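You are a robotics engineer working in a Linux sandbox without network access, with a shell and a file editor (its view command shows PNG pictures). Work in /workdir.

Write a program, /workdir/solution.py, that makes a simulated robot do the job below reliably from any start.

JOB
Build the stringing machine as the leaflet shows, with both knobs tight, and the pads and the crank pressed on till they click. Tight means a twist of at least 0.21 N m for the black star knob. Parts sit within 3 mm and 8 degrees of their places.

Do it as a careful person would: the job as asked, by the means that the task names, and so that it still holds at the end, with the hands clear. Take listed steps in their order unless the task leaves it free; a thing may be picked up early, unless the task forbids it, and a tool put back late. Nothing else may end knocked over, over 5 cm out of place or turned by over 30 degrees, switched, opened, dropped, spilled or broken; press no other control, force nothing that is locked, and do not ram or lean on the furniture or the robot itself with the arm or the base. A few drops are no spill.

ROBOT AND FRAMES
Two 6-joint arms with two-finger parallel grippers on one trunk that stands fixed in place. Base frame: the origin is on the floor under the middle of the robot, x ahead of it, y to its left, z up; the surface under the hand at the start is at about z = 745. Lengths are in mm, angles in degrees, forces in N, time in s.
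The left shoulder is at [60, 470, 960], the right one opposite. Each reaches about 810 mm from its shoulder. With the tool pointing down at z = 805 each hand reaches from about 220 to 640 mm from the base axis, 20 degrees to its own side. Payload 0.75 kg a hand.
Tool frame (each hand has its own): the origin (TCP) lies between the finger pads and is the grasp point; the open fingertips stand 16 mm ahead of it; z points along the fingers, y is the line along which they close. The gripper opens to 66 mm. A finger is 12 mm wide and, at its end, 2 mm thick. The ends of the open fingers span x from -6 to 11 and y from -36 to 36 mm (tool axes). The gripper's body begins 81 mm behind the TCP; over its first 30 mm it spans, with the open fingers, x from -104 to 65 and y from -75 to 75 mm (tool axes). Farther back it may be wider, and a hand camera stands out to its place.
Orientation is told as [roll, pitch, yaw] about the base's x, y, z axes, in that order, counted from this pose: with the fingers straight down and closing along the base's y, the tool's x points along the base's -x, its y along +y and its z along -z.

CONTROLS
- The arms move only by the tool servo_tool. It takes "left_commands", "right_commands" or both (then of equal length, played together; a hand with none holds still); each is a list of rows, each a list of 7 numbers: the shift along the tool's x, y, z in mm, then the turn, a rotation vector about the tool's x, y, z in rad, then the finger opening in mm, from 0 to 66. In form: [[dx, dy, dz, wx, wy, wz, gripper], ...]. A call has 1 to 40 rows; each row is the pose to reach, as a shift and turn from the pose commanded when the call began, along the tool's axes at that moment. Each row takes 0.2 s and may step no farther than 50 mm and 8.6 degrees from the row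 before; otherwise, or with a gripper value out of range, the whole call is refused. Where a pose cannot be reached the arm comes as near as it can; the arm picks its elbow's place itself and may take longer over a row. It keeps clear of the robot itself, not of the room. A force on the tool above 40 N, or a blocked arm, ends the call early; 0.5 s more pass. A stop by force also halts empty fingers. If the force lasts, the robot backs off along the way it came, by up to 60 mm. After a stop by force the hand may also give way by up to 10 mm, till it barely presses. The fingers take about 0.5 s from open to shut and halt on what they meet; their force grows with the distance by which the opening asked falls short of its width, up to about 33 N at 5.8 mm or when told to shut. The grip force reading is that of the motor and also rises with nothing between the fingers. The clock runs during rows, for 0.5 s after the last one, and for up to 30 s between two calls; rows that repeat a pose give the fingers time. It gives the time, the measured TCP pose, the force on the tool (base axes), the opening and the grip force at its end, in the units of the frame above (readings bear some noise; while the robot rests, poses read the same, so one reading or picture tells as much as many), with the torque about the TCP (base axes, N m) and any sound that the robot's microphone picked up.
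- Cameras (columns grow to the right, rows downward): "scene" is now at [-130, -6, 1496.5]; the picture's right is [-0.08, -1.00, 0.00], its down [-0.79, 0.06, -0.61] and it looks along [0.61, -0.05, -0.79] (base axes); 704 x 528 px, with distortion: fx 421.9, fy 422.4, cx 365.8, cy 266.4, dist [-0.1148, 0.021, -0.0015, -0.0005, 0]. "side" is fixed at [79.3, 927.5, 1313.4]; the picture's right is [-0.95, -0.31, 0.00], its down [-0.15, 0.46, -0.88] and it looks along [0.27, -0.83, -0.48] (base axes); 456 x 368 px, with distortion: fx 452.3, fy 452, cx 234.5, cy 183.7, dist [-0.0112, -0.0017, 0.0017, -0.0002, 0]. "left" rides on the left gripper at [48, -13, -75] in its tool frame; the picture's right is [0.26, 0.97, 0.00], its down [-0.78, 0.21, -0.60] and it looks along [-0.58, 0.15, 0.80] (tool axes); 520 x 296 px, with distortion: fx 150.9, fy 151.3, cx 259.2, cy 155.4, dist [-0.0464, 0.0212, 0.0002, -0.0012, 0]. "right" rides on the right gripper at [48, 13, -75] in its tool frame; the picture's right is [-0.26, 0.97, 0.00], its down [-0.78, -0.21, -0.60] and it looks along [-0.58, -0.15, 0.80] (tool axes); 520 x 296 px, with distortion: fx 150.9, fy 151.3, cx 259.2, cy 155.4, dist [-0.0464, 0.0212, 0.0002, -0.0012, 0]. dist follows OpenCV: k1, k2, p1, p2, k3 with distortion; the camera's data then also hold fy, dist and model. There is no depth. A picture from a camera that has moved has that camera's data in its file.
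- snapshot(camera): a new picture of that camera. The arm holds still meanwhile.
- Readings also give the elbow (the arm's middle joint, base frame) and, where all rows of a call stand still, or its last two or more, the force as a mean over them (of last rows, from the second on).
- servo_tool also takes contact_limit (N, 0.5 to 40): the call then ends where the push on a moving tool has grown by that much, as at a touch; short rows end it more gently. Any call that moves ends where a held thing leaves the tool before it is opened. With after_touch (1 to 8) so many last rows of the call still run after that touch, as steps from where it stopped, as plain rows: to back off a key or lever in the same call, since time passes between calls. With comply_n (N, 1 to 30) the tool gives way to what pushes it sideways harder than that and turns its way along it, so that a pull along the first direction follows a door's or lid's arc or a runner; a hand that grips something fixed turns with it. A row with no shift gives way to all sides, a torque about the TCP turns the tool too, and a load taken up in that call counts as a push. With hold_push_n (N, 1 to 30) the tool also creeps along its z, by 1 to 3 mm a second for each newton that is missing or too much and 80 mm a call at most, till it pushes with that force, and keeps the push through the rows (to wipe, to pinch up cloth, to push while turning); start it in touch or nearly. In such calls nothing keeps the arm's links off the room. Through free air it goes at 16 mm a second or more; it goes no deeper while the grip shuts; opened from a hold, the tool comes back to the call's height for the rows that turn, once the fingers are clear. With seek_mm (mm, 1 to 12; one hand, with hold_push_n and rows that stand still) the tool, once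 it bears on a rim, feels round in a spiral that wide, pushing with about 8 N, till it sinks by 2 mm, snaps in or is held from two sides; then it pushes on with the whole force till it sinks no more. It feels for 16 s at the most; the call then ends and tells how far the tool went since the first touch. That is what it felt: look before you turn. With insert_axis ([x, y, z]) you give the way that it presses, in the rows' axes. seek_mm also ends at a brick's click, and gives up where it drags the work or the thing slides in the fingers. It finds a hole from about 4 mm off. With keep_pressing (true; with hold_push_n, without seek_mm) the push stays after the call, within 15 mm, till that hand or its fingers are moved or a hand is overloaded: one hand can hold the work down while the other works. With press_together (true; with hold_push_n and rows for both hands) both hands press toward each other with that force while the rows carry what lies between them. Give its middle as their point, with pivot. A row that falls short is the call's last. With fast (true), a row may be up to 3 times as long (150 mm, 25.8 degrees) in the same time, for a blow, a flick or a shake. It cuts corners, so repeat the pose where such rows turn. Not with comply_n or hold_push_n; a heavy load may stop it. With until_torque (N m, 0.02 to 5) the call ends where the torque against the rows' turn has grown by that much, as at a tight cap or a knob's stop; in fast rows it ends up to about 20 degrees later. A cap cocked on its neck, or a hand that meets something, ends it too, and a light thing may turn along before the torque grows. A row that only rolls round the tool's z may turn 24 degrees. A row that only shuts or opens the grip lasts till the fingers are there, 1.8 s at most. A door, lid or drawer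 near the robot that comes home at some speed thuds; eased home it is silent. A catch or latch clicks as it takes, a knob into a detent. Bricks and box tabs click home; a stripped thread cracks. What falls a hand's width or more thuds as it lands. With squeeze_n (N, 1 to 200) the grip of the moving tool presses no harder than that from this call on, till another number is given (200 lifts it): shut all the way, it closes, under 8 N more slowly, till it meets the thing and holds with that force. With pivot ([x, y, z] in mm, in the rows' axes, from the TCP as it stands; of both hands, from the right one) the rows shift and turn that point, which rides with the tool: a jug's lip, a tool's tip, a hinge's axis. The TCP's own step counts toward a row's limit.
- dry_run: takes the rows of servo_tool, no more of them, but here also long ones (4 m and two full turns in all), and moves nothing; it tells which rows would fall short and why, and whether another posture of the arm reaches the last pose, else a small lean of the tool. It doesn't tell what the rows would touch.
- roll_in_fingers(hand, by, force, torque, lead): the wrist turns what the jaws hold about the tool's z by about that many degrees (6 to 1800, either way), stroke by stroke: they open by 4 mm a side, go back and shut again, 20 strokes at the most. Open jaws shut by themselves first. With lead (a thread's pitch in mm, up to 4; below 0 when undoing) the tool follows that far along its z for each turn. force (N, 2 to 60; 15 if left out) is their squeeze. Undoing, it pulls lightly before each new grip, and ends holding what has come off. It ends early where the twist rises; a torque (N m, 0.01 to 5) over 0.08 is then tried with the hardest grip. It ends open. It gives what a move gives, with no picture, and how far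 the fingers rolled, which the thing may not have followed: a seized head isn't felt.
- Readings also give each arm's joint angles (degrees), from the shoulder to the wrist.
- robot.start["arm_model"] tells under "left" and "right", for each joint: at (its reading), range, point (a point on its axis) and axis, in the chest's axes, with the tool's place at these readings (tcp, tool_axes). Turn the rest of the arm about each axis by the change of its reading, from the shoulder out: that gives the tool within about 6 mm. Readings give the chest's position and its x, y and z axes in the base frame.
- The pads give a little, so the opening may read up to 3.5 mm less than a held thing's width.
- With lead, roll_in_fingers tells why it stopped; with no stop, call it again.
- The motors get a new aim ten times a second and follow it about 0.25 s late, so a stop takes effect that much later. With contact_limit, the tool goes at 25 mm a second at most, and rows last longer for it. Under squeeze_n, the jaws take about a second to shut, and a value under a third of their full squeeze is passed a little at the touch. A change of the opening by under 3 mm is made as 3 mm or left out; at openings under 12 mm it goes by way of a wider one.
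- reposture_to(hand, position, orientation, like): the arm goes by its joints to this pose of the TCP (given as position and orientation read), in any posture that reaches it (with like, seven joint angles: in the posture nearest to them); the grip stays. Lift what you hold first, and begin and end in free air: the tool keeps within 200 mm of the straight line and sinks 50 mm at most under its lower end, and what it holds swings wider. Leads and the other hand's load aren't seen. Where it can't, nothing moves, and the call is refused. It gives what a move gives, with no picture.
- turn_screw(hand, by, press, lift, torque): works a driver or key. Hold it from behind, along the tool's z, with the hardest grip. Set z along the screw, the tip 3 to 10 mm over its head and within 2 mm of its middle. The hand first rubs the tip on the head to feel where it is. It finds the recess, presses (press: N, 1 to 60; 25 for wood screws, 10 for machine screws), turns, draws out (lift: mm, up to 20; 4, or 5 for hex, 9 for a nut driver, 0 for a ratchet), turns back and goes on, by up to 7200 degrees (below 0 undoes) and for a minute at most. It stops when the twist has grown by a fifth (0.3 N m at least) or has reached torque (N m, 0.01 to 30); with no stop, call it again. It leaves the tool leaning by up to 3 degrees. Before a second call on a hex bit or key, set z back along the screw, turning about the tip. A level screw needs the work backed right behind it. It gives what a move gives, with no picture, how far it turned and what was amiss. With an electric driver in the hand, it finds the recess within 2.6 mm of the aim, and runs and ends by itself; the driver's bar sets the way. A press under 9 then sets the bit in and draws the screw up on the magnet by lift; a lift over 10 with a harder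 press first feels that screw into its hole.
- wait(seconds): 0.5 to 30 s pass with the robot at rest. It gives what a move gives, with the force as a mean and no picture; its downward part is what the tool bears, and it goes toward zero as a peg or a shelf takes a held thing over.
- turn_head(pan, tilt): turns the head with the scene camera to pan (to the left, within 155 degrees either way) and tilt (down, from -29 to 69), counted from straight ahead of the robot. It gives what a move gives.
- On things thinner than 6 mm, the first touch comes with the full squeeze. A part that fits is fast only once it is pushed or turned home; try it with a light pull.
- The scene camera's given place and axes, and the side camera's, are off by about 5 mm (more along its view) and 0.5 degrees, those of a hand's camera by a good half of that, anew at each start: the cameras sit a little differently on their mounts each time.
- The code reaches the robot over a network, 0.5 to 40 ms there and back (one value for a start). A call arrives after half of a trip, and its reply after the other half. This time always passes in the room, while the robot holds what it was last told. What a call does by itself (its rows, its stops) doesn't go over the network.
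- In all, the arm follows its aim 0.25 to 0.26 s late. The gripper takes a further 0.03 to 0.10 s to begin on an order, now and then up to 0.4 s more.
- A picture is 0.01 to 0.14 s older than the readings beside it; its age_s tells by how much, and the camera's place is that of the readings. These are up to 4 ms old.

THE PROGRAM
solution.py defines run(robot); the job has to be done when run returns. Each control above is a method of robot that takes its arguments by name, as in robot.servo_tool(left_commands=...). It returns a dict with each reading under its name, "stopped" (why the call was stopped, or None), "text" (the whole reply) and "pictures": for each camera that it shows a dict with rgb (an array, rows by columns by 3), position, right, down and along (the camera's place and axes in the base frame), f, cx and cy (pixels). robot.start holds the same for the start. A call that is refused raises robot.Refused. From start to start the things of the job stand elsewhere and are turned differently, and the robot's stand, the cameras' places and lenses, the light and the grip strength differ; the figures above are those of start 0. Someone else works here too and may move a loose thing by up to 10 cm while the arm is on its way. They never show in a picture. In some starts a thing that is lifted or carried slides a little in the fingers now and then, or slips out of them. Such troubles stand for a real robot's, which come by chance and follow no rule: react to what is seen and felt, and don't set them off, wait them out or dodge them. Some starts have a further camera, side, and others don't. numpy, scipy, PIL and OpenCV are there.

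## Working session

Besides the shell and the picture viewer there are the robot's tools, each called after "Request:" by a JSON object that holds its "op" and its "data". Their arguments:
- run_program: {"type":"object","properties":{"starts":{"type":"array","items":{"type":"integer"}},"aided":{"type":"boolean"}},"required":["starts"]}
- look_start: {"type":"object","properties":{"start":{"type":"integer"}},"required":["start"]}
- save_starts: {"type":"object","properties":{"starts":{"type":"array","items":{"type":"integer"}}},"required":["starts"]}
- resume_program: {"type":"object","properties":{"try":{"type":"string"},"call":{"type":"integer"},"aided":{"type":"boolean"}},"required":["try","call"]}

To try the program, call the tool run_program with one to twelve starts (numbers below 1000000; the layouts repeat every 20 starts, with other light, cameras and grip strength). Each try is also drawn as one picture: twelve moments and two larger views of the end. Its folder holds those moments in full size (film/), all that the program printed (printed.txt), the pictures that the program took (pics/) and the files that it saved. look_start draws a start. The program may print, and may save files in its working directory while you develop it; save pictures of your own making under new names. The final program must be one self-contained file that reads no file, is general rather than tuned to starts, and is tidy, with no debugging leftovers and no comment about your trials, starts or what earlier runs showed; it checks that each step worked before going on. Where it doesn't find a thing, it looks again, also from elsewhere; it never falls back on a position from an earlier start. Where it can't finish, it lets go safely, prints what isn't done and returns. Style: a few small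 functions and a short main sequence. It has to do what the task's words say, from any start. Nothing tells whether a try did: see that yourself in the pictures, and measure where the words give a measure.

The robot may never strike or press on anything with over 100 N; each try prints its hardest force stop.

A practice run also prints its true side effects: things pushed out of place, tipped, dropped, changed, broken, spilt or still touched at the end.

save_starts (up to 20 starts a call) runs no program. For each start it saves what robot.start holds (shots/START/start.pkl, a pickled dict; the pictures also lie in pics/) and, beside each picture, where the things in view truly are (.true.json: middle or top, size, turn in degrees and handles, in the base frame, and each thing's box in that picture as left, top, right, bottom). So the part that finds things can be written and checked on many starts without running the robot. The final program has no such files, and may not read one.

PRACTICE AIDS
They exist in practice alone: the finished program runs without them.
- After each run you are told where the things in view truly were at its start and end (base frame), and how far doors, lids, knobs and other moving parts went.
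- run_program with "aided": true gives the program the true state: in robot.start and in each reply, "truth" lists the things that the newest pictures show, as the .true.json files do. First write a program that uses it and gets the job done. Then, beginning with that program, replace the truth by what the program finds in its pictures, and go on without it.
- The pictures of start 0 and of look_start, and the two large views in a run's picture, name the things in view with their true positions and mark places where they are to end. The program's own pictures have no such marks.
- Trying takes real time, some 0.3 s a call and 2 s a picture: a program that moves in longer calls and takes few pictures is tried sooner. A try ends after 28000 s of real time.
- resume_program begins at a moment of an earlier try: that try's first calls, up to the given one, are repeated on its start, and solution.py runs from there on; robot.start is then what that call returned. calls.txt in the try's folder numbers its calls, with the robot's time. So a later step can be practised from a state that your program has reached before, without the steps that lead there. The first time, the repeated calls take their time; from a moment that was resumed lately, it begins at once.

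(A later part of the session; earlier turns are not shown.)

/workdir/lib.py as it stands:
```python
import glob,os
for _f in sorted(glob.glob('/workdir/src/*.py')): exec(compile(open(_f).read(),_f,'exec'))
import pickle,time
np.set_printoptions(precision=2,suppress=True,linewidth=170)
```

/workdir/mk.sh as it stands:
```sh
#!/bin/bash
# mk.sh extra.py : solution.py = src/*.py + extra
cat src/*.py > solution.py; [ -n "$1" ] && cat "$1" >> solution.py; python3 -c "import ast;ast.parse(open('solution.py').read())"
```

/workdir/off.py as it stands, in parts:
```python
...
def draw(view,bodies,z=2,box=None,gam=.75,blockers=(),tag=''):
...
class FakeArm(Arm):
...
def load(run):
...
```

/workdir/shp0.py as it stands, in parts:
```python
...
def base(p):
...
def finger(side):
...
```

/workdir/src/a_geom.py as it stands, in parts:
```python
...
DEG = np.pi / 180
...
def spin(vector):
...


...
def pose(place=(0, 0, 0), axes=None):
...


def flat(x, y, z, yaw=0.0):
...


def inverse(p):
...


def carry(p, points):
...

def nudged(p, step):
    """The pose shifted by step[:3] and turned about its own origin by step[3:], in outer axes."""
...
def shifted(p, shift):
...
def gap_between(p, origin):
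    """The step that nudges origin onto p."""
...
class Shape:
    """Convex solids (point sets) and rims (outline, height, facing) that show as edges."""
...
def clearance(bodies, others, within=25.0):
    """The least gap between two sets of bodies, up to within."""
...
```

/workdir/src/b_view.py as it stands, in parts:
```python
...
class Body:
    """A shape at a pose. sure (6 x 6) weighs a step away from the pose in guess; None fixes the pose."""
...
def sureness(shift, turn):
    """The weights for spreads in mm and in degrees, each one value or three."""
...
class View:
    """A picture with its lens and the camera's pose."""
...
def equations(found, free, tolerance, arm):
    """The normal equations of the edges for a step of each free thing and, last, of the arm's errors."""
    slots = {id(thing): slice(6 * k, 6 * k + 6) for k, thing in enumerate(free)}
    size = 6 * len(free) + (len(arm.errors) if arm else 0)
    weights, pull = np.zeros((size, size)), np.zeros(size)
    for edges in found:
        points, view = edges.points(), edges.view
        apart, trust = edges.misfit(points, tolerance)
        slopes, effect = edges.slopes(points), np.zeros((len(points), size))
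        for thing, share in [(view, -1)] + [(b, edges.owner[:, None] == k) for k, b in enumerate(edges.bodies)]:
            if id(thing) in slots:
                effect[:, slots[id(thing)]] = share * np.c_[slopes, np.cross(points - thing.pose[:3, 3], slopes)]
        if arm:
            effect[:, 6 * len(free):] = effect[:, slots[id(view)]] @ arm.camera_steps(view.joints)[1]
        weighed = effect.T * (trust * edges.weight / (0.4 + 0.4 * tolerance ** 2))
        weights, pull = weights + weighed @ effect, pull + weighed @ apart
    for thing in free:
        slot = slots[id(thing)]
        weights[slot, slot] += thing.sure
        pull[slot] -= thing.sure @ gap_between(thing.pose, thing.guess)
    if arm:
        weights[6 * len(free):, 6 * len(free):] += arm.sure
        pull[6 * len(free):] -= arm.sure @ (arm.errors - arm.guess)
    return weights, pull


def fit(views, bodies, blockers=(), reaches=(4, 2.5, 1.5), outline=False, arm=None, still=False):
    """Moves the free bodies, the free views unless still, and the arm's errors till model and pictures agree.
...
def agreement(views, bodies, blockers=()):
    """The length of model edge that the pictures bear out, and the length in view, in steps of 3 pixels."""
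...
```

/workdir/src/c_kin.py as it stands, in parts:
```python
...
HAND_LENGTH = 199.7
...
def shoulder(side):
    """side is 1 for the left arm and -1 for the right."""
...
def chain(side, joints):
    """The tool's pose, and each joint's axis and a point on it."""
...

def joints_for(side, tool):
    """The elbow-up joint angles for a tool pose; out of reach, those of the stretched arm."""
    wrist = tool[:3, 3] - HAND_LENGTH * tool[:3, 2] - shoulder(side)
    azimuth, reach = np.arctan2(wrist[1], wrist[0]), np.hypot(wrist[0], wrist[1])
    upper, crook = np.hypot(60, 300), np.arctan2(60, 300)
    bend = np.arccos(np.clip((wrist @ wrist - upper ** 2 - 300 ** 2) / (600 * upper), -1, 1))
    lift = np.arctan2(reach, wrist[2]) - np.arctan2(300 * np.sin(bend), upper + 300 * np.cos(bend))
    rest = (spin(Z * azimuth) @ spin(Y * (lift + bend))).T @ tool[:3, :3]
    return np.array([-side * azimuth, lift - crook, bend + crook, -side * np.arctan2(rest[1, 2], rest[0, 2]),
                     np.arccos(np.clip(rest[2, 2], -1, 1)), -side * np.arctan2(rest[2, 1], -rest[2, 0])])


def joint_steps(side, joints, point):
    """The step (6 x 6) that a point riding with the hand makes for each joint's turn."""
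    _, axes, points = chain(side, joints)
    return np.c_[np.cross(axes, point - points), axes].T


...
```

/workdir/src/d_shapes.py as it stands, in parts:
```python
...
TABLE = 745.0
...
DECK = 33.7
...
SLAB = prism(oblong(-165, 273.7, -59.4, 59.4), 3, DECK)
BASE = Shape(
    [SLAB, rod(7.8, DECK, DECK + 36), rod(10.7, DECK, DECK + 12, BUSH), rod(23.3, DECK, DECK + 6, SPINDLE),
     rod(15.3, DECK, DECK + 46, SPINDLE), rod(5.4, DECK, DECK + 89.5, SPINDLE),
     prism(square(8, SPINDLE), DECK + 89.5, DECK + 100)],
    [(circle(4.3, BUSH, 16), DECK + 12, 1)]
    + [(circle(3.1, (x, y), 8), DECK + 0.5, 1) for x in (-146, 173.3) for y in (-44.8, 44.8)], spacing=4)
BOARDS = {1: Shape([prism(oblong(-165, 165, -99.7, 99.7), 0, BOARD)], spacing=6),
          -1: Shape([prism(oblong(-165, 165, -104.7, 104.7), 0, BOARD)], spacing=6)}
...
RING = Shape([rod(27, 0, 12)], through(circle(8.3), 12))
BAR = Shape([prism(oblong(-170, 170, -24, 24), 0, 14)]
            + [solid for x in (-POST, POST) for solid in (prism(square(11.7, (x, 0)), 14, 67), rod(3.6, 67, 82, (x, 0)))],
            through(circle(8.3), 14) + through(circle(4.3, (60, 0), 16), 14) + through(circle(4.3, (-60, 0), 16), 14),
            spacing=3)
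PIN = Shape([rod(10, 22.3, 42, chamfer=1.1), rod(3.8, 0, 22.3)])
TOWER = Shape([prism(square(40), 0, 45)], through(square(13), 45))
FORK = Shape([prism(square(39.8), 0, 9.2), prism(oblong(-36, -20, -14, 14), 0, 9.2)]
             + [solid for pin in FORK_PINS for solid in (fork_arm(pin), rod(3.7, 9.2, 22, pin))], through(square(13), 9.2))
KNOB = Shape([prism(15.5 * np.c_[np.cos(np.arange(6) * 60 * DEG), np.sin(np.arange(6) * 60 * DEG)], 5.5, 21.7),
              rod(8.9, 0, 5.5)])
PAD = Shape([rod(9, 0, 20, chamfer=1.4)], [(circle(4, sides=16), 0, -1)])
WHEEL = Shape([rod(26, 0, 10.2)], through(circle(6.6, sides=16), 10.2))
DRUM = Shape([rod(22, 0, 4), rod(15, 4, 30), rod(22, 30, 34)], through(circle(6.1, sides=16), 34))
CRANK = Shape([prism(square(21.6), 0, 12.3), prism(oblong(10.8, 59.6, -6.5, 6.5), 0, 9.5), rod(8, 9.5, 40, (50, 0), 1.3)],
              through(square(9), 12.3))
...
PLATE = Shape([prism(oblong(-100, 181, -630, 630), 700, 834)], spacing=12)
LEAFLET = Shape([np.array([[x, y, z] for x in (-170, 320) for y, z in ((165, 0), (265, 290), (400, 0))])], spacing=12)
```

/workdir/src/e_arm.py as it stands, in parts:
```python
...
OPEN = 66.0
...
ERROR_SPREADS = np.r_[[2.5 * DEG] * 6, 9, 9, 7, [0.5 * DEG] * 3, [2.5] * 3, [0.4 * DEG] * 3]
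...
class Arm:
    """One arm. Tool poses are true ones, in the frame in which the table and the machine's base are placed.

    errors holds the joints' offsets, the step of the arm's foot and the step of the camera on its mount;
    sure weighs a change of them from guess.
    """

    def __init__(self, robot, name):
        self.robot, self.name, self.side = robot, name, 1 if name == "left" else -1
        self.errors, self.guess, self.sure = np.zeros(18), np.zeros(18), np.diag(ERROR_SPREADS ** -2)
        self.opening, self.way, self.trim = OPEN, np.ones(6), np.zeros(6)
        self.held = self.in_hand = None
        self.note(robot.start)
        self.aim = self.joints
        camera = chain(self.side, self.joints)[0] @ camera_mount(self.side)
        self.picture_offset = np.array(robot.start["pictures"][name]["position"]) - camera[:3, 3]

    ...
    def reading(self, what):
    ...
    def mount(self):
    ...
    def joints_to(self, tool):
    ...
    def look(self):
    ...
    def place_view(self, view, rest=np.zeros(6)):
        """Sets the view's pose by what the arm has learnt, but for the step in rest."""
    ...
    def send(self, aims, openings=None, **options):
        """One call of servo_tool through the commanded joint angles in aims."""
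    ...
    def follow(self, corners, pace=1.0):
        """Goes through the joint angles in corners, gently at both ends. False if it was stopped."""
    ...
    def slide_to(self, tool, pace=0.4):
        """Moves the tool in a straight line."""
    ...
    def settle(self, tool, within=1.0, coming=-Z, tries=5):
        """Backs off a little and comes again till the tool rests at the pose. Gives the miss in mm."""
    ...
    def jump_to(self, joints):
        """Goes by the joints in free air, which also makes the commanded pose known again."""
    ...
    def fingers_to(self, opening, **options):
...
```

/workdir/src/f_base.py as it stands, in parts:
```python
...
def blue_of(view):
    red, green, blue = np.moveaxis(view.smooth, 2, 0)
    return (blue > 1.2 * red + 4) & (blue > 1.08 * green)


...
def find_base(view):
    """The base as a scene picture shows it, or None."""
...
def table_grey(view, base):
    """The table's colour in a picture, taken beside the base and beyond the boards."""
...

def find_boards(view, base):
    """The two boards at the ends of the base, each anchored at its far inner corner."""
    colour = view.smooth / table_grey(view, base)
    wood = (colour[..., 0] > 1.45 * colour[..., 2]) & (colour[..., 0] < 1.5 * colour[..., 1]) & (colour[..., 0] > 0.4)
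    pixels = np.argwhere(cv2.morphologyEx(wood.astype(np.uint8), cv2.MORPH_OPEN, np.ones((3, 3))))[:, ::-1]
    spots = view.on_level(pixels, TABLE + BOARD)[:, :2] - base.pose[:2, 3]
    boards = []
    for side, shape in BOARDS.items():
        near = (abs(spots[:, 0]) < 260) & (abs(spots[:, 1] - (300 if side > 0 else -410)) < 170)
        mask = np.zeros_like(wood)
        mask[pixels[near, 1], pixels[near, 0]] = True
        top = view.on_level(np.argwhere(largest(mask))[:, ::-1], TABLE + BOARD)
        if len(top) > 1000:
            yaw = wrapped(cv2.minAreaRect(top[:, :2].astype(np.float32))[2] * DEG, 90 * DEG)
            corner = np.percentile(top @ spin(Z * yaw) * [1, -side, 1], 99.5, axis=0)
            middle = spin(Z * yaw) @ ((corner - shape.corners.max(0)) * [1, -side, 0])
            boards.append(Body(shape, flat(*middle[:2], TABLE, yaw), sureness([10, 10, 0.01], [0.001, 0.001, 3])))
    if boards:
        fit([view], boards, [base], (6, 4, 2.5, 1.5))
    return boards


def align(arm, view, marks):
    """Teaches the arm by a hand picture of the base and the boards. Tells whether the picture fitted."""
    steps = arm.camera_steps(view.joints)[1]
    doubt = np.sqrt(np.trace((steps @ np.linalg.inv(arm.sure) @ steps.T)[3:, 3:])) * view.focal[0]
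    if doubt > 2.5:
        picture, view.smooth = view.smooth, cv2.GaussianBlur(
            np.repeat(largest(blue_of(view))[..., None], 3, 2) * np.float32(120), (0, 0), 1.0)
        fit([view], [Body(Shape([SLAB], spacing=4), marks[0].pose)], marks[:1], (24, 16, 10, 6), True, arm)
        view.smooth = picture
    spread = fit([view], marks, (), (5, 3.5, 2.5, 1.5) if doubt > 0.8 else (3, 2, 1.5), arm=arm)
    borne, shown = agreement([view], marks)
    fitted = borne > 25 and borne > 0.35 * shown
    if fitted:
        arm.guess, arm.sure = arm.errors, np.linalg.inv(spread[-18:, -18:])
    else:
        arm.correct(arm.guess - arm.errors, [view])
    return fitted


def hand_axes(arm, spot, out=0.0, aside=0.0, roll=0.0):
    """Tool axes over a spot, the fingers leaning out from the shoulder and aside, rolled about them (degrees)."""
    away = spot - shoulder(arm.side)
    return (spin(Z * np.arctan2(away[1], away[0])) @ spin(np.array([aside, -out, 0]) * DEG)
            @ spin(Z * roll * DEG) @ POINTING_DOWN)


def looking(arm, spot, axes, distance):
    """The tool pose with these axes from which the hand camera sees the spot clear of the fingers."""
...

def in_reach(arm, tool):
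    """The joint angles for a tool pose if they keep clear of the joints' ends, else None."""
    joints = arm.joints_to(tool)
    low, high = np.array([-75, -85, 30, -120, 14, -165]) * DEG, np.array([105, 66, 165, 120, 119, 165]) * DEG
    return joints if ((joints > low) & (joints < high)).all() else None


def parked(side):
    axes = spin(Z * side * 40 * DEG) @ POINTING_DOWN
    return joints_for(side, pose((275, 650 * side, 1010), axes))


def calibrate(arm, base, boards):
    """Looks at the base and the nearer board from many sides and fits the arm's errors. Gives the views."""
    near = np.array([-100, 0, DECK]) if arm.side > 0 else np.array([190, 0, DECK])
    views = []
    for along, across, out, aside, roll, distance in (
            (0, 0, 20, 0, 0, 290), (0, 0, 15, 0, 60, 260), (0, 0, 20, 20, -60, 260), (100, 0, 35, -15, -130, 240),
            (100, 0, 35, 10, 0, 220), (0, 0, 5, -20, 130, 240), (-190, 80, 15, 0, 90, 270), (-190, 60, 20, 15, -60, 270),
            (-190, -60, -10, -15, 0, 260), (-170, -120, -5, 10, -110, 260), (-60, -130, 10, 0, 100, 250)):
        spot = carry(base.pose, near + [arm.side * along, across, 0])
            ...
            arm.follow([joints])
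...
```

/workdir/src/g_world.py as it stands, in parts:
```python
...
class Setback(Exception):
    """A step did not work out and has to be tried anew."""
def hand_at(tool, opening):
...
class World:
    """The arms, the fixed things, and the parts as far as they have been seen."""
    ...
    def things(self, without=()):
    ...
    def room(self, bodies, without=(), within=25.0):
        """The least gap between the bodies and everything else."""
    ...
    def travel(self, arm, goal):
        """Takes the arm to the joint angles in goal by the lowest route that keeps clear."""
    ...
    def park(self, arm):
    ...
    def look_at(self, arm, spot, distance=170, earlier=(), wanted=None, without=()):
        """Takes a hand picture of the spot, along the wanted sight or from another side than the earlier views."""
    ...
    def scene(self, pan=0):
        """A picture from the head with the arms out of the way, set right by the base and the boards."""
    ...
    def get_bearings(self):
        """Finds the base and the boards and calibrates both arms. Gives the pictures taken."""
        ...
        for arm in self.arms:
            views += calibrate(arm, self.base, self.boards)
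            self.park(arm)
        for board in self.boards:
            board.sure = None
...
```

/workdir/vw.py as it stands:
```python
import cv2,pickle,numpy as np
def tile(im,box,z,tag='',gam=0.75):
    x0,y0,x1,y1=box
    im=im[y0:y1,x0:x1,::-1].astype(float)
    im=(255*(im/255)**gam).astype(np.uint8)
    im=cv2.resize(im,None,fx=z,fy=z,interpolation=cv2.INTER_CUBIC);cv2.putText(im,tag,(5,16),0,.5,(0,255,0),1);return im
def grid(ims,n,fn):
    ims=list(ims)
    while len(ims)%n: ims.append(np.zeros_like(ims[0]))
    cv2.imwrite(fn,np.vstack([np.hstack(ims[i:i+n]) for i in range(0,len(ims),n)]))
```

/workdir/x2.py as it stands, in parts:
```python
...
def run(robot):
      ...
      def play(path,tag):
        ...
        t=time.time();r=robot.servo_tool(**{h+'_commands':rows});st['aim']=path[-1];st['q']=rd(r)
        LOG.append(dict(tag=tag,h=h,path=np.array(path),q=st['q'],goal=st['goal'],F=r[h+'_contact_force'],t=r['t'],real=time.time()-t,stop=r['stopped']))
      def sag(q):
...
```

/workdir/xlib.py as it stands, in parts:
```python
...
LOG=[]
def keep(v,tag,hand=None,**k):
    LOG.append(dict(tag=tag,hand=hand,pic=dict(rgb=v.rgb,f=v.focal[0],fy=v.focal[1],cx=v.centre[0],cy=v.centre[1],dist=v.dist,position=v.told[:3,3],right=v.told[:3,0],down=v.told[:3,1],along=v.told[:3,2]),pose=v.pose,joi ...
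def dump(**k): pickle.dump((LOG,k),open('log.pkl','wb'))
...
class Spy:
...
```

Request:
{"op": "run_program", "data": {"starts": [20], "aided": true}}

```text
start 20: the program ran to its end; ended at 383 s after 166 calls; force stops 0; side effects: none; picture: runs/008_start20/film.png
truly, at the start (base frame, mm): white bearing ring middle [398.0, 371.0, 760.0], turned -71.0 degrees; turntable bar middle [269.0, -31.0, 786.0], turned 95.0 degrees; yellow lock pin middle [268.0, 383.0, 775.0], turned 95.0 degrees; black tower middle [405.0, 284.0, 776.0], turned 18.0 degrees; support fork middle [558.0, 400.0, 765.0], turned 74.0 degrees; black tower middle [396.0, -413.0, 776.0], turned 90.0 degrees; support fork middle [564.0, -385.0, 765.0], turned -140.0 degrees; toothed wheel middle [276.0, -266.0, 759.0], turned 162.0 degrees; green string drum middle [386.0, -274.0, 771.0], turned 90.0 degrees; black star knob middle [230.0, 297.0, 759.0], turned 101.0 degrees; red side pad middle [303.0, 334.0, 764.0], turned 141.0 degrees; red side pad middle [357.0, 455.0, 764.0], turned 106.0 degrees; black star knob middle [391.0, -345.0, 765.0], turned 90.0 degrees; red side pad middle [383.0, -464.0, 755.0], turned -12.0 degrees; red side pad middle [264.0, -373.0, 764.0], turned -9.0 degrees; winding crank middle [324.0, -379.0, 774.0], turned -90.0 degrees
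truly, at the end (base frame, mm): white bearing ring middle [398.0, 371.0, 760.0], turned -71.0 degrees; turntable bar middle [269.0, -31.0, 786.0], turned 95.0 degrees; yellow lock pin middle [268.0, 383.0, 775.0], turned 95.0 degrees; black tower middle [405.0, 284.0, 776.0], turned 18.0 degrees; support fork middle [558.0, 400.0, 765.0], turned 74.0 degrees; black tower middle [396.0, -413.0, 776.0], turned 90.0 degrees; support fork middle [564.0, -385.0, 765.0], turned -140.0 degrees; toothed wheel middle [276.0, -266.0, 759.0], turned 162.0 degrees; green string drum middle [386.0, -274.0, 771.0], turned 90.0 degrees; black star knob middle [230.0, 297.0, 759.0], turned 101.0 degrees; red side pad middle [303.0, 334.0, 764.0], turned 141.0 degrees; red side pad middle [357.0, 455.0, 764.0], turned 106.0 degrees; black star knob middle [391.0, -345.0, 765.0], turned 90.0 degrees; red side pad middle [383.0, -464.0, 755.0], turned -12.0 degrees; red side pad middle [264.0, -373.0, 764.0], turned -9.0 degrees; winding crank middle [324.0, -379.0, 774.0], turned -90.0 degrees
cal 66s 22 rest [0.14 0.21 0.15 0.05 0.06 0.05] agree 0.11752160310545283
[ 0.69  1.05 -1.45  4.1   1.19  4.06] [ 5.28 26.08 16.02] [ 0.85  0.48 -0.03] [-1.8  -2.53 -6.75] [ 0.26  0.61 -0.02]
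[-0.08 -0.29 -0.1   1.02 -2.06 -3.14] [-7.67  9.57 -0.34] [-0.11  0.14 -0.  ] [ 1.07 -0.36 -0.59] [ 0.08 -0.43 -0.06]
all 143s
```

```bash
cd /workdir; cat > t2.py <<'E'
from off import *
import sys
L,k=load(sys.argv[1]);base=Body(BASE,k['base']);B=[Body(BOARDS[s],p) for s,p in zip((1,-1),k['boards'])]
V=[l['v'] for l in L if l['tag']=='cal'][:11]
grid([draw(v,[base]+B,1,tag='%d %.2f'%(i,np.divide(*agreement([v],[base]+B)))) for i,v in enumerate(V)],3,'v/a.png')
E
python3 t2.py 008
```

```text
(no output)
```

View /workdir/v/a.png

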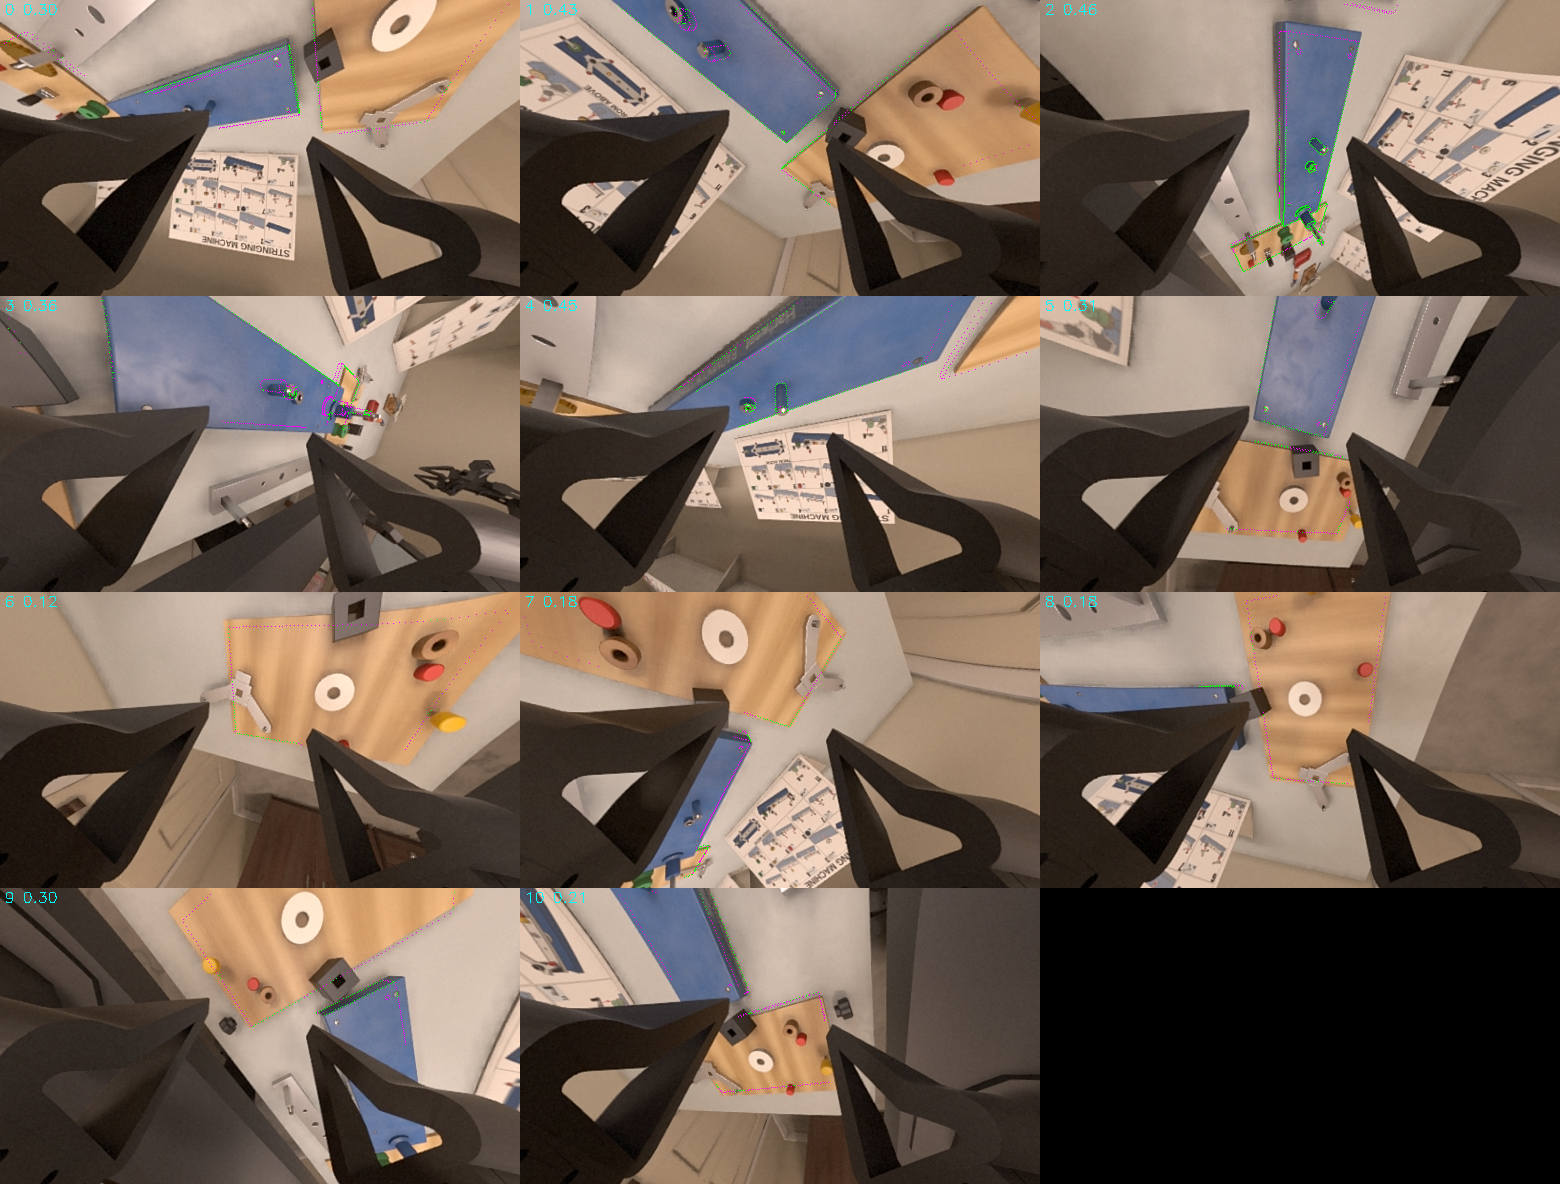

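```bash
cd /workdir; python3 - <<'E'
s=open('src/f_base.py').read()
a=s.index('def align');b=s.index('def hand_axes')
s=s[:a]+s[b:]
a=s.index('def calibrate')
s=s[:a]+'''def calibration_views(arm, base, turn):
    """Hand pictures of the base and the nearer board from many sides."""
    near = np.array([-100, 0, DECK]) if arm.side > 0 else np.array([190, 0, DECK])
    views = []
    for along, across, out, aside, roll, distance in (
            (-190, 70, 15, 10, 90, 270), (-190, -60, -10, -15, 0, 260), (-170, -120, -5, 10, -110, 260),
            (-150, 60, 25, 15, -60, 270), (0, 0, 20, 20, -130, 260), (100, 0, 35, -15, -60, 250),
            (100, 0, 35, 10, 30, 240), (0, 0, 15, -20, 130, 250), (0, 0, 15, 0, 60, 290), (-60, -130, 5, 0, 0, 260)):
        spot = carry(base.pose, near + [arm.side * along, across, 0])
        tools = [looking(arm, spot, hand_axes(arm, spot, lean, aside, roll + turn), distance) for lean in range(out, 60, 5)]
        for joints in [j for j in (in_reach(arm, tool) for tool in tools) if j is not None][:1]:
            arm.follow([joints])
            views.append(arm.look())
    return views


def calibrate(arm, views, base, boards):
    """Fits the arm's errors, first to the blue and wooden patches and then to all edges. Tells if that worked."""
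    arm.errors, pictures = np.zeros(18), [view.smooth for view in views]
    for view in views:
        arm.place_view(view)
        patches = np.dstack([wood_of(view, base), np.zeros(view.rgb.shape[:2]), blue_of(view)])
        view.smooth = cv2.GaussianBlur(patches.astype(np.float32) * 120, (0, 0), 1.0)
    outlines = [Body(Shape([SLAB], spacing=8), base.pose)] + [Body(board.shape, board.pose) for board in boards]
    fit(views, outlines, (), (28, 20, 14, 9, 6), True, arm)
    for view, picture in zip(views, pictures):
        view.smooth = picture
    fit(views, [base, *boards], (), (5, 3.5, 2.5, 2, 1.5), arm=arm)
    return np.median([np.divide(*agreement([view], [base, *boards])) for view in views]) > 0.48
'''
s=s.replace('''def find_boards(view, base):
    """The two boards at the ends of the base, each anchored at its far inner corner."""
    colour = view.smooth / table_grey(view, base)
    wood = (colour[..., 0] > 1.45 * colour[..., 2]) & (colour[..., 0] < 1.5 * colour[..., 1]) & (colour[..., 0] > 0.4)
''','''def wood_of(view, base):
    red, green, blue = np.moveaxis(view.smooth / table_grey(view, base), 2, 0)
    return (red > 1.45 * blue) & (red < 1.5 * green) & (red > 0.4)


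def find_boards(view, base):
    """The two boards at the ends of the base, each anchored at its far inner corner."""
    wood = wood_of(view, base)
''')
s=s.replace("return (blue > 1.2 * red + 4) & (blue > 1.08 * green)","return (blue > 1.12 * red + 2) & (blue > 1.04 * green)")
open('src/f_base.py','w').write(s)
s=open('src/b_view.py').read()
s=s.replace("""        weights[6 * len(free):, 6 * len(free):] += arm.sure
        pull[6 * len(free):] -= arm.sure @ (arm.errors - arm.guess)""","""        weights[6 * len(free):, 6 * len(free):] += np.diag(ERROR_SPREADS ** -2)
        pull[6 * len(free):] -= arm.errors * ERROR_SPREADS ** -2""")
open('src/b_view.py','w').write(s)
s=open('src/e_arm.py').read()
s=s.replace("self.errors, self.guess, self.sure = np.zeros(18), np.zeros(18), np.diag(ERROR_SPREADS ** -2)","self.errors = np.zeros(18)")
s=s.replace("on its mount;\n    sure weighs a change of them from guess.\n","on its mount.\n")
open('src/e_arm.py','w').write(s)
s=open('src/g_world.py').read()
s=s.replace("""            views += calibrate(arm, self.base, self.boards)
            self.park(arm)
""","""            taken = []
            for turn in (0, 25, -25):
                taken += calibration_views(arm, self.base, turn)
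                self.park(arm)
                if calibrate(arm, taken, self.base, self.boards):
                    break
            else:
                raise Setback(f"the {arm.name} camera's pictures don't fit the base")
            views += taken
""")
open('src/g_world.py','w').write(s)
E
cat > t3.py <<'E'
from off import *
import sys
for run in sys.argv[1:]:
  L,k=load(run);sv=View([l for l in L if l['tag']=='scene'][0]['pic']);base=find_base(sv);B=find_boards(sv,base)
  C=[l for l in L if l['tag']=='cal']
  for h in ('left','right'):
    V=[l['v'] for l in C if l['hand']==h];a=FakeArm(h);t=time.time();ok=calibrate(a,V,base,B)
    print(run,h,len(V),ok,'%.1fs'%(time.time()-t),np.array([np.divide(*agreement([v],[base]+B)) for v in V]))
    print('   ',a.errors[:6]/DEG,a.errors[6:9],a.errors[9:12]/DEG,a.errors[12:15],a.errors[15:]/DEG)
    if h=='left': grid([draw(v,[base]+B,1,tag='%d'%i) for i,v in enumerate(V)],3,'v/a.png')
E
python3 - <<'E'
import pickle
f='/workdir/runs/008_start20/log.pkl';L,k=pickle.load(open(f,'rb'))
for i in range(22): L[i]['hand']='left' if i<11 else 'right'
pickle.dump((L,k),open(f,'wb'))
E
python3 t3.py 007 008
```

```text
007 left 12 True 0.8s [0.62 0.66 0.76 0.68 0.74 0.7  0.7  0.76 0.7  0.62 0.75 0.72]
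    [-0.92  0.5  -0.46  3.53 -0.34  1.58] [-3.55 -6.96  1.48] [-0.17 -0.27  0.04] [ 0.03  3.52 -1.66] [ 0.08  0.07 -0.11]
007 right 12 True 0.9s [0.63 0.7  0.68 0.76 0.72 0.6  0.76 0.75 0.6  0.74 0.61 0.67]
    [-0.23 -0.2  -0.02  1.04 -1.99 -2.62] [ -6.08 -14.82  -1.15] [ 0.07  0.06 -0.01] [-1.29  1.83 -0.07] [ 0.14 -0.43 -0.11]
008 left 11 True 0.6s [0.64 0.78 0.74 0.78 0.76 0.77 0.76 0.78 0.64 0.8  0.69]
    [-1.34  0.46 -0.6   3.27 -0.07  1.86] [-7.64 14.73 -3.23] [-0.23 -0.37  0.05] [-1.18  0.71  2.36] [ 0.23 -0.14 -0.04]
008 right 11 True 0.7s [0.66 0.71 0.75 0.69 0.62 0.77 0.74 0.73 0.74 0.69 0.66]
    [-0.12 -0.37 -0.05  1.06 -2.04 -3.21] [-7.26  9.8  -0.18] [-0.12  0.19 -0.  ] [ 0.79 -0.63 -0.47] [ 0.05 -0.39 -0.06]
```

```bash
cd /workdir; python3 - <<'E'
s=open('src/c_kin.py').read()
a=s.index('def joints_for');b=s.index('def joint_steps')
s=s[:a]+'''def joints_for(side, tool):
    """The elbow-up joint angles for a tool pose, or for a stack of them; out of reach, those of the stretched arm."""
    x, y, z = np.moveaxis(tool[..., :3, 3] - HAND_LENGTH * tool[..., :3, 2] - shoulder(side), -1, 0)
    azimuth, reach = np.arctan2(y, x), np.hypot(x, y)
    upper, crook = np.hypot(60, 300), np.arctan2(60, 300)
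    bend = np.arccos(np.clip((reach ** 2 + z ** 2 - upper ** 2 - 300 ** 2) / (600 * upper), -1, 1))
    lift = np.arctan2(reach, z) - np.arctan2(300 * np.sin(bend), upper + 300 * np.cos(bend))
    ca, sa, cp, sp = np.cos(azimuth), np.sin(azimuth), np.cos(lift + bend), np.sin(lift + bend)
    forearm = np.stack([cp * ca, cp * sa, -sp, -sa, ca, 0 * ca, sp * ca, sp * sa, cp], -1).reshape(*x.shape, 3, 3)
    rest = forearm @ tool[..., :3, :3]
    return np.stack([-side * azimuth, lift - crook, bend + crook, -side * np.arctan2(rest[..., 1, 2], rest[..., 0, 2]),
                     np.arccos(np.clip(rest[..., 2, 2], -1, 1)), -side * np.arctan2(rest[..., 2, 1], -rest[..., 2, 0])], -1)


'''+s[b:]
open('src/c_kin.py','w').write(s)
s=open('src/f_base.py').read()
a=s.index('def in_reach');b=s.index('def parked')
s=s[:a]+'''def leeway(joints):
    """How many degrees the joints have left before the ends of their useful ranges."""
    return np.minimum(joints / DEG - [-75, -85, 26, -125, 12, -168], [105, 66, 168, 125, 121, 168] - joints / DEG).min(-1)


def in_reach(arm, tool):
    joints = arm.joints_to(tool)
    return joints if leeway(joints) > 2 else None


'''+s[b:]
open('src/f_base.py','w').write(s)
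E
cat > src/h_kinds.py <<'E'


# ---------------------------------------------------------------- kinds of parts and where to take them

PAD_MIDDLE = 4.5
FINGER_TIP = 16.0


def grip_at(spot, across, width, depths, cost=0.0, flips=(1,)):
    """Grips (tool pose in the part's frame, width, cost) that close across a spot, coming from all sides."""
    across = np.array(across, float)
    for flip, angle, (rank, depth) in itertools.product(flips, range(0, 360, 10), enumerate(depths)):
        along = spin(across * angle * DEG) @ -Z
        axes = np.array([np.cross(across * flip, along), across * flip, along]).T
        yield pose(spot - axes @ [PAD_MIDDLE, 0, FINGER_TIP - depth], axes), width, cost + 0.7 * rank


class Kind:
    """turns is how many times the part looks the same in a full turn; rests are the turns that it can lie in."""

    def __init__(self, name, shape, turns, grips, rests):
        self.name, self.shape, self.turns, self.rests = name, shape, turns, [np.eye(3), *rests]
        own = [Body(shape, np.eye(4))]
        grips = [grip for grip in itertools.chain(*grips) if clearance(hand_at(grip[0], grip[1] + 7), own, 3) > 1.5]
        self.grips, self.widths, self.costs = (np.array(column) for column in zip(*grips))
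        self.likes = np.array([flat(0, 0, 0, 2 * np.pi * k / turns) for k in range(turns)])


ROUND, BOTH = 24, (1, -1)
ON_SIDE, ON_HEAD = spin(Y * 90 * DEG), spin(Y * 180 * DEG)
KINDS = {kind.name: kind for kind in (
    Kind("ring", RING, ROUND, [grip_at((0, 0, 6), Y, 54, (4, 2.5, 1))], []),
    Kind("bar", BAR, 2, [grip_at((0, 0, 7), Y, 48, (5, 3.5, 2))], []),
    Kind("pin", PIN, ROUND, [grip_at((0, 0, 32), Y, 20, (9, 7, 4))], [spin(Y * 75 * DEG), ON_HEAD]),
    Kind("tower", TOWER, 4, [grip_at((0, 0, 27), Y, 40, (12, 8))], [ON_SIDE]),
    Kind("fork", FORK, 1, [grip_at((-8, 0, 4.6), X, 56, (3, 1.5), 0, BOTH),
                           grip_at((-29, 0, 4.6), Y, 28, (3, 1.5), 12, BOTH)], []),
    Kind("knob", KNOB, 6, [grip_at((0, 0, 14), Y, 27, (8, 5)), grip_at((0, 0, 14), X, 31, (8, 5), 6)],
         [ON_SIDE @ spin(Z * 90 * DEG), ON_HEAD]),
    Kind("pad", PAD, ROUND, [grip_at((0, 0, 11), Y, 18, (7, 5, 3))], [ON_SIDE, ON_HEAD]),
    Kind("wheel", WHEEL, ROUND, [grip_at((0, 0, 5), Y, 54, (3.5, 2, 0.5))], []),
    Kind("drum", DRUM, ROUND, [grip_at((0, 0, 17), Y, 44, (15, 12))], [ON_SIDE]),
    Kind("crank", CRANK, 1, [grip_at((0, 0, 6), Y, 22, (4, 2.5), 0, BOTH), grip_at((50, 0, 26), X, 16, (7, 5, 3), 8, BOTH),
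                             grip_at((50, 0, 26), Y, 16, (7,), 8, BOTH)],
         [spin(X * 90 * DEG), spin(X * -90 * DEG)]))}


class Part(Body):
    def __init__(self, kind, at):
        super().__init__(kind.shape, at)
        self.kind, self.views = kind, []
E
cat > src/i_plan.py <<'E'


# ---------------------------------------------------------------- choosing grips

HAND_CORNERS = np.vstack([carry(body.pose, body.shape.corners) for body in hand_at(np.eye(4), 50)])


class Station:
    """A place for a part in its equally good poses, and the cost of each arm's each grip there.

    The costs first count the arm's posture only; check adds what the things nearby take of the room.
    """

    def __init__(self, world, part, poses, rise, taking, grips=None):
        self.world, self.part, self.poses, self.rise, self.taking = world, part, poses, rise, taking
        self.tools = poses[:, None] @ (part.kind.grips if grips is None else grips)
        lean = np.degrees(np.arccos(np.clip(-self.tools[..., 2, 2], -1, 1)))
        lowest = (self.tools[..., 2, :3] @ HAND_CORNERS[ConvexHull(HAND_CORNERS).vertices].T).min(-1) + self.tools[..., 2, 3]
        self.costs = np.full((2, *lean.shape), np.inf)
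        fair = (lean < 72) & (lowest > TABLE + 0.8)
        for costs, arm in zip(self.costs, world.arms):
            low, high = arm.joints_to(self.tools[fair]), arm.joints_to(self.tools[fair] + pose(Z * rise) - np.eye(4))
            spare = np.minimum(leeway(low), leeway(high))
            strain = np.maximum(0, 1 - spare / 20) ** 2 * 8 + np.maximum(0, 55 - low[:, 2] / DEG) / 8 + abs(low[:, 5]) / 3
            costs[fair] = np.where(spare > 0, strain + (lean[fair] / 22) ** 2, np.inf)
        self.openings = {}

    def check(self, index, width):
        """Finds the best opening for one arm, pose and grip, and charges for a lack of room."""
        tool, best = self.tools[index[1:]], (np.inf, None)
        for extra, charge in ((18, 0), (12, 1), (7, 4)) if self.taking else ((9, 0),):
            opening = min(width + extra, OPEN)
            housing, *fingers = hand_at(tool, opening)
            wide = self.world.room([housing], [self.part], 16)
            flanks = [Body(finger.shape, shifted(finger.pose, Z * up)) for finger in fingers for up in (3, 12, 24)]
            beside = self.world.room(flanks, [self.part], 3.8) if wide > 4 else 0
            if beside > 1.5 and self.world.room(fingers, [self.part], 1) > 0.6:
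                around = clearance(fingers, [b for b in self.world.loose if b is not self.part], 8)
                best = min(best, (charge + (16 - wide) ** 2 / 20 + (3.8 - beside) * 3 + (8 - around) ** 2 / 8, opening))
            if wide <= 4 or best[0] <= charge + 1:
                break
        self.costs[index] += best[0]
        self.openings[index] = best[1]

    def choice(self, arm, grip):
        return arm, int(self.costs[arm, :, grip].argmin()), grip


def best_chain(source, goal, stops):
    """The cheapest legs (from, to, arm, grip) that take a part to its goal, set down at stops on the way."""
    kind = source.part.kind
    least = {station: station.costs.min(1) for station in (source, goal, *stops)}
    while True:
        ahead = [(least[goal] + kind.costs, None)]
        for _ in range(2 if stops else 0):
            table = np.array([least[stop] for stop in stops])
            onward = table + (table + ahead[-1][0]).min((1, 2), keepdims=True) + 12
            ahead.append((onward.min(0) + kind.costs / 4, onward.argmin(0)))
        totals = [(least[source] + cost).min() for cost, _ in ahead]
        if np.isinf(min(totals)):
            return np.inf, []
        legs, here = [], source
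        for cost, via in ahead[int(np.argmin(totals))::-1]:
            arm, grip = np.unravel_index((least[here] + cost).argmin(), cost.shape)
            legs.append((here, goal if via is None else stops[via[arm, grip]], int(arm), int(grip)))
            here = legs[-1][1]
        unchecked = [(station, station.choice(*leg[2:])) for leg in legs for station in leg[:2]
                     if station.choice(*leg[2:]) not in station.openings]
        if not unchecked:
            return min(totals), legs
        station, index = unchecked[0]
        station.check(index, kind.widths[index[2]])
        least[station] = station.costs.min(1)
E
python3 - <<'E'
import time;t=time.time()
exec(open('/workdir/lib.py').read())
print(time.time()-t,{k:len(v.grips) for k,v in KINDS.items()})
q=np.array([.3,.2,1.2,.4,1.1,-.7]);print(joints_for(1,chain(1,q)[0]),joints_for(-1,chain(-1,q)[0][None]))
E
```

```text
1.0310590267181396 {'ring': 108, 'bar': 45, 'pin': 108, 'tower': 72, 'fork': 154, 'knob': 144, 'pad': 108, 'wheel': 108, 'drum': 72, 'crank': 340}
[ 0.3  0.2  1.2  0.4  1.1 -0.7] [[ 0.3  0.2  1.2  0.4  1.1 -0.7]]
```

```bash
cd /workdir; cat > x4lib.py <<'E'
NAMES={'white bearing ring':'ring','turntable bar':'bar','yellow lock pin':'pin','black tower':'tower','support fork':'fork','toothed wheel':'wheel','green string drum':'drum','black star knob':'knob','red side pad':'pad','winding crank':'crank'}
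def truth_of(robot): return robot.last['things'] if isinstance(robot.last,dict) else robot.last
def resting(part,loose=False):
    part.guess=part.pose;part.sure=sureness([6,6,3 if loose else .4],[6 if loose else .3]*2+[8])
def seed(w,robot):
    T={}
    for pan in (0,-20,20):
        w.scene(pan)
        for t in truth_of(robot): T[t['name'],tuple(t['centre'])]=t
    w.off=(w.arms[0].errors[6:9]+w.arms[1].errors[6:9])/2*[1,1,0];out=[]
    for t in T.values():
        if t['name'] in NAMES:
            k=KINDS[NAMES[t['name']]];R=spin(Z*t['yaw']*DEG);mid=(k.shape.corners.min(0)+k.shape.corners.max(0))/2
            if t['tilt']>45: R=R@spin(X*90*DEG)
            out.append(Part(k,pose(t['centre']+w.off-R@mid,R)))
    return out
def save_state(w,fn): pickle.dump(dict(base=w.base.pose,boards=[b.pose for b in w.boards],errors=[a.errors for a in w.arms],offs=[a.picture_offset for a in w.arms],loose=[(p.kind.name,p.pose) for p in w.loose],built=[(p.kind.name,p.pose) for p in w.built],fur=[b.pose for b in w.furniture],off=w.off),open(fn,'wb'))
def load_state(robot,fn):
    d=pickle.load(open(fn,'rb'));robot.start=dict(robot.start);robot.start['pictures']={h:{'position':[0,0,0]} for h in ('left','right')};w=World(robot)
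    w.base=Body(BASE,d['base']);w.boards=[Body(BOARDS[s],p) for s,p in zip((1,-1),d['boards'])];w.furniture=[Body(s,p) for s,p in zip((PLATE,LEAFLET),d['fur'])];w.off=d['off']
    for a,e,o in zip(w.arms,d['errors'],d['offs']): a.errors=e;a.picture_offset=o
    w.loose=[Part(KINDS[n],p) for n,p in d['loose']];w.built=[Part(KINDS[n],p) for n,p in d['built']];return w
def rep(tag,a,goal=None):
    r=a.reply;T=a.tool();g='' if goal is None else gap_between(T,goal)*[1,1,1,57.3,57.3,57.3]
    print(' ',tag,'t%.0f'%r['t'],g,'F',a.reading('contact_force'),'M',a.reading('ft_torque'),'gap',a.gap,r['stopped'] or '',extra(r))
def pick(w,part,goals,entry):
    a=w.arms[0 if part.pose[1,3]>w.base.pose[1,3] else 1];spot=carry(part.pose,part.shape.middle);big=part.shape.radius>60
    V=[]
    for k in range(2): V.append(w.look_at(a,spot,230 if big else 165,V,without=[part]));keep(V[-1],'look '+part.kind.name,a.name)
    resting(part);fit(V,[part],[],(6,4,2.5,1.5),still=True)
    src=Station(w,part,part.pose@part.kind.likes,60,True);dst=Station(w,part,goals,entry+30,False);t=time.time();cost,legs=best_chain(src,dst,[])
    _,_,ia,g=legs[0];ix=src.choice(ia,g);a=w.arms[ia];tool=src.tools[ix[1:]];width=part.kind.widths[g];part.pose=src.poses[ix[1]];resting(part)
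    print(part.kind.name,a.name,'cost %.1f lean %.0f open %.0f agree %.2f %.1fs'%(cost,np.degrees(np.arccos(-tool[2,2])),src.openings[ix],np.divide(*agreement(V,[part])),time.time()-t),part.pose[:3,3]-w.off)
    a.opening=src.openings[ix];w.travel(a,a.joints_to(shifted(tool,Z*60)));v=a.look();keep(v,'hover',a.name);p0=part.pose
    fit([v]+V*(a is w.arms[0 if part.pose[1,3]>w.base.pose[1,3] else 1]),[part],[],(2.5,1.5),still=True);tool=part.pose@part.kind.grips[g]
    top=carry(part.pose,part.shape.corners)[:,2].max();up=np.clip(top-tool[2,3]+22,10,30)
    a.slide_to(shifted(tool,Z*up));m=a.settle(shifted(tool,Z*up),1.3);a.slide_to(tool,.25);rep('down %.1f'%m,a,tool)
    a.fingers_to(0);rep('shut',a,tool)
    off=gap_between(inverse(a.tool())@part.pose,inverse(part.kind.grips[g]));a.in_hand=nudged(inverse(part.kind.grips[g]),off*[1,0,1,0,1,0]);a.held=part
    a.slide_to(shifted(tool,Z*50));rep('lift',a,shifted(tool,Z*50))
    return a,dst.poses[dst.choice(ia,g)[1]],width
def sight(w,a,goal):
    part=a.held;v=a.look();keep(v,'held '+part.kind.name,a.name);part.pose=v.tool@a.in_hand
    v.sure=sureness(.7,.15);fit([v],[w.base,*w.boards,*w.built],[Body(part.shape,part.pose,margin=3)],(2.5,1.5));tool=v.pose@inverse(a.mount())
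    R=np.kron(np.eye(2),tool[:3,:3]);part.pose=part.guess=tool@a.in_hand;part.sure=R@sureness([2,.8,2],[.7,3,.7])@R.T
    fit([v],[part],[],(4,2.5,1.5),still=True);new=inverse(tool)@part.pose
    print('  in hand moved',gap_between(new,a.in_hand)*[1,1,1,57.3,57.3,57.3],'agree %.2f'%np.divide(*agreement([v],[part])),'view',gap_between(tool,v.tool)*[1,1,1,57.3,57.3,57.3]);LOG[-1]['held']=part.pose;LOG[-1]['pose']=v.pose
    a.in_hand=new;part.sure=None
    return v.tool@inverse(tool)@goal@inverse(new)
def above(w,a,goal,entry):
    w.travel(a,a.joints_to(shifted(goal@inverse(a.in_hand),Z*(entry+28))));tool=sight(w,a,goal)
    a.slide_to(shifted(tool,Z*(entry+12)));m=a.settle(shifted(tool,Z*(entry+6)),.9);rep('settled %.1f'%m,a,tool);return tool
def seek(a,force,mm=4,rows=3):
    return a.send([a.aim]*rows,hold_push_n=force,seek_mm=mm,insert_axis=(a.tool()[:3,:3].T@-Z).tolist())
def release(w,a,goal,width,entry):
    part=a.held;a.fingers_to(min(66,width+9));a.held=None;rep('open',a);a.slide_to(shifted(a.tool(),Z*(entry+35)));a.opening=66;a.jump_to(a.joints)
    w.loose.remove(part);w.built.append(part);part.pose=goal;check(w,a,part,goal)
def check(w,a,part,goal):
    V=[]
    for k in range(2):
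        V.append(w.look_at(a,carry(goal,part.shape.middle),230 if part.shape.radius>60 else 165,V,without=[part]));v=V[-1];v.sure=sureness(.7,.15);fit([v],w.things([part])[:3]+w.built[:-1],[part],(2.5,1.5));keep(v,'after '+part.kind.name,a.name)
    part.guess=part.pose=goal;part.sure=sureness([1,1,4],[2,2,4]);fit(V,[part],w.things([part]),(5,3,2,1.5),still=True);part.sure=None
    print('  ended',gap_between(part.pose,goal)*[1,1,1,57.3,57.3,57.3],'agree %.2f'%np.divide(*agreement(V,[part],w.things([part]))),[(t['name'][-6:],t['centre'],t['tilt']) for t in truth_of(w.robot) if NAMES.get(t['name'])==part.kind.name])
def nearest(w,name,goal): return min((p for p in w.loose if p.kind.name==name),key=lambda p:np.linalg.norm(p.pose[:3,3]-goal[:3,3]))
def slip_on(w,name,goal,entry):
    part=nearest(w,name,goal);a,goal,width=pick(w,part,goal@part.kind.likes,entry);tool=above(w,a,goal,entry)
    a.slide_to(shifted(tool,Z*(entry-9)),.15);rep('probe',a,tool)
    if gap_between(a.tool(),tool)[2]>entry-4:
        seek(a,6);rep('seek',a,tool)
    if gap_between(a.tool(),tool)[2]>2 :
        a.slide_to(shifted(a.tool(),-Z*(gap_between(a.tool(),tool)[2]+2)),.2);rep('seat',a,tool)
    release(w,a,goal,width,entry);return part
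E
cat xlib.py x4lib.py > x4.py; cat >> x4.py <<'E'
def run(robot):
    robot=Spy(robot);w=World(robot);w.get_bearings();w.loose=seed(w,robot);save_state(w,'s0.pkl');B=w.base.pose
    try:
        slip_on(w,'ring',B@flat(0,0,DECK),36)
        bar=slip_on(w,'bar',B@flat(0,0,DECK+12),24)
        slip_on(w,'pin',B@flat(60,0,DECK+3.7),22)
        for x in (-150,150): slip_on(w,'tower',B@flat(x,0,DECK+26),68)
        for x in (-150,150): slip_on(w,'fork',B@flat(x,0,DECK+71,np.pi*(x>0)),23)
        for a in w.arms: w.park(a)
        save_state(w,'s1.pkl')
    finally: dump(base=B)
E
./mk.sh x4.py
```

```text
(no output)
```

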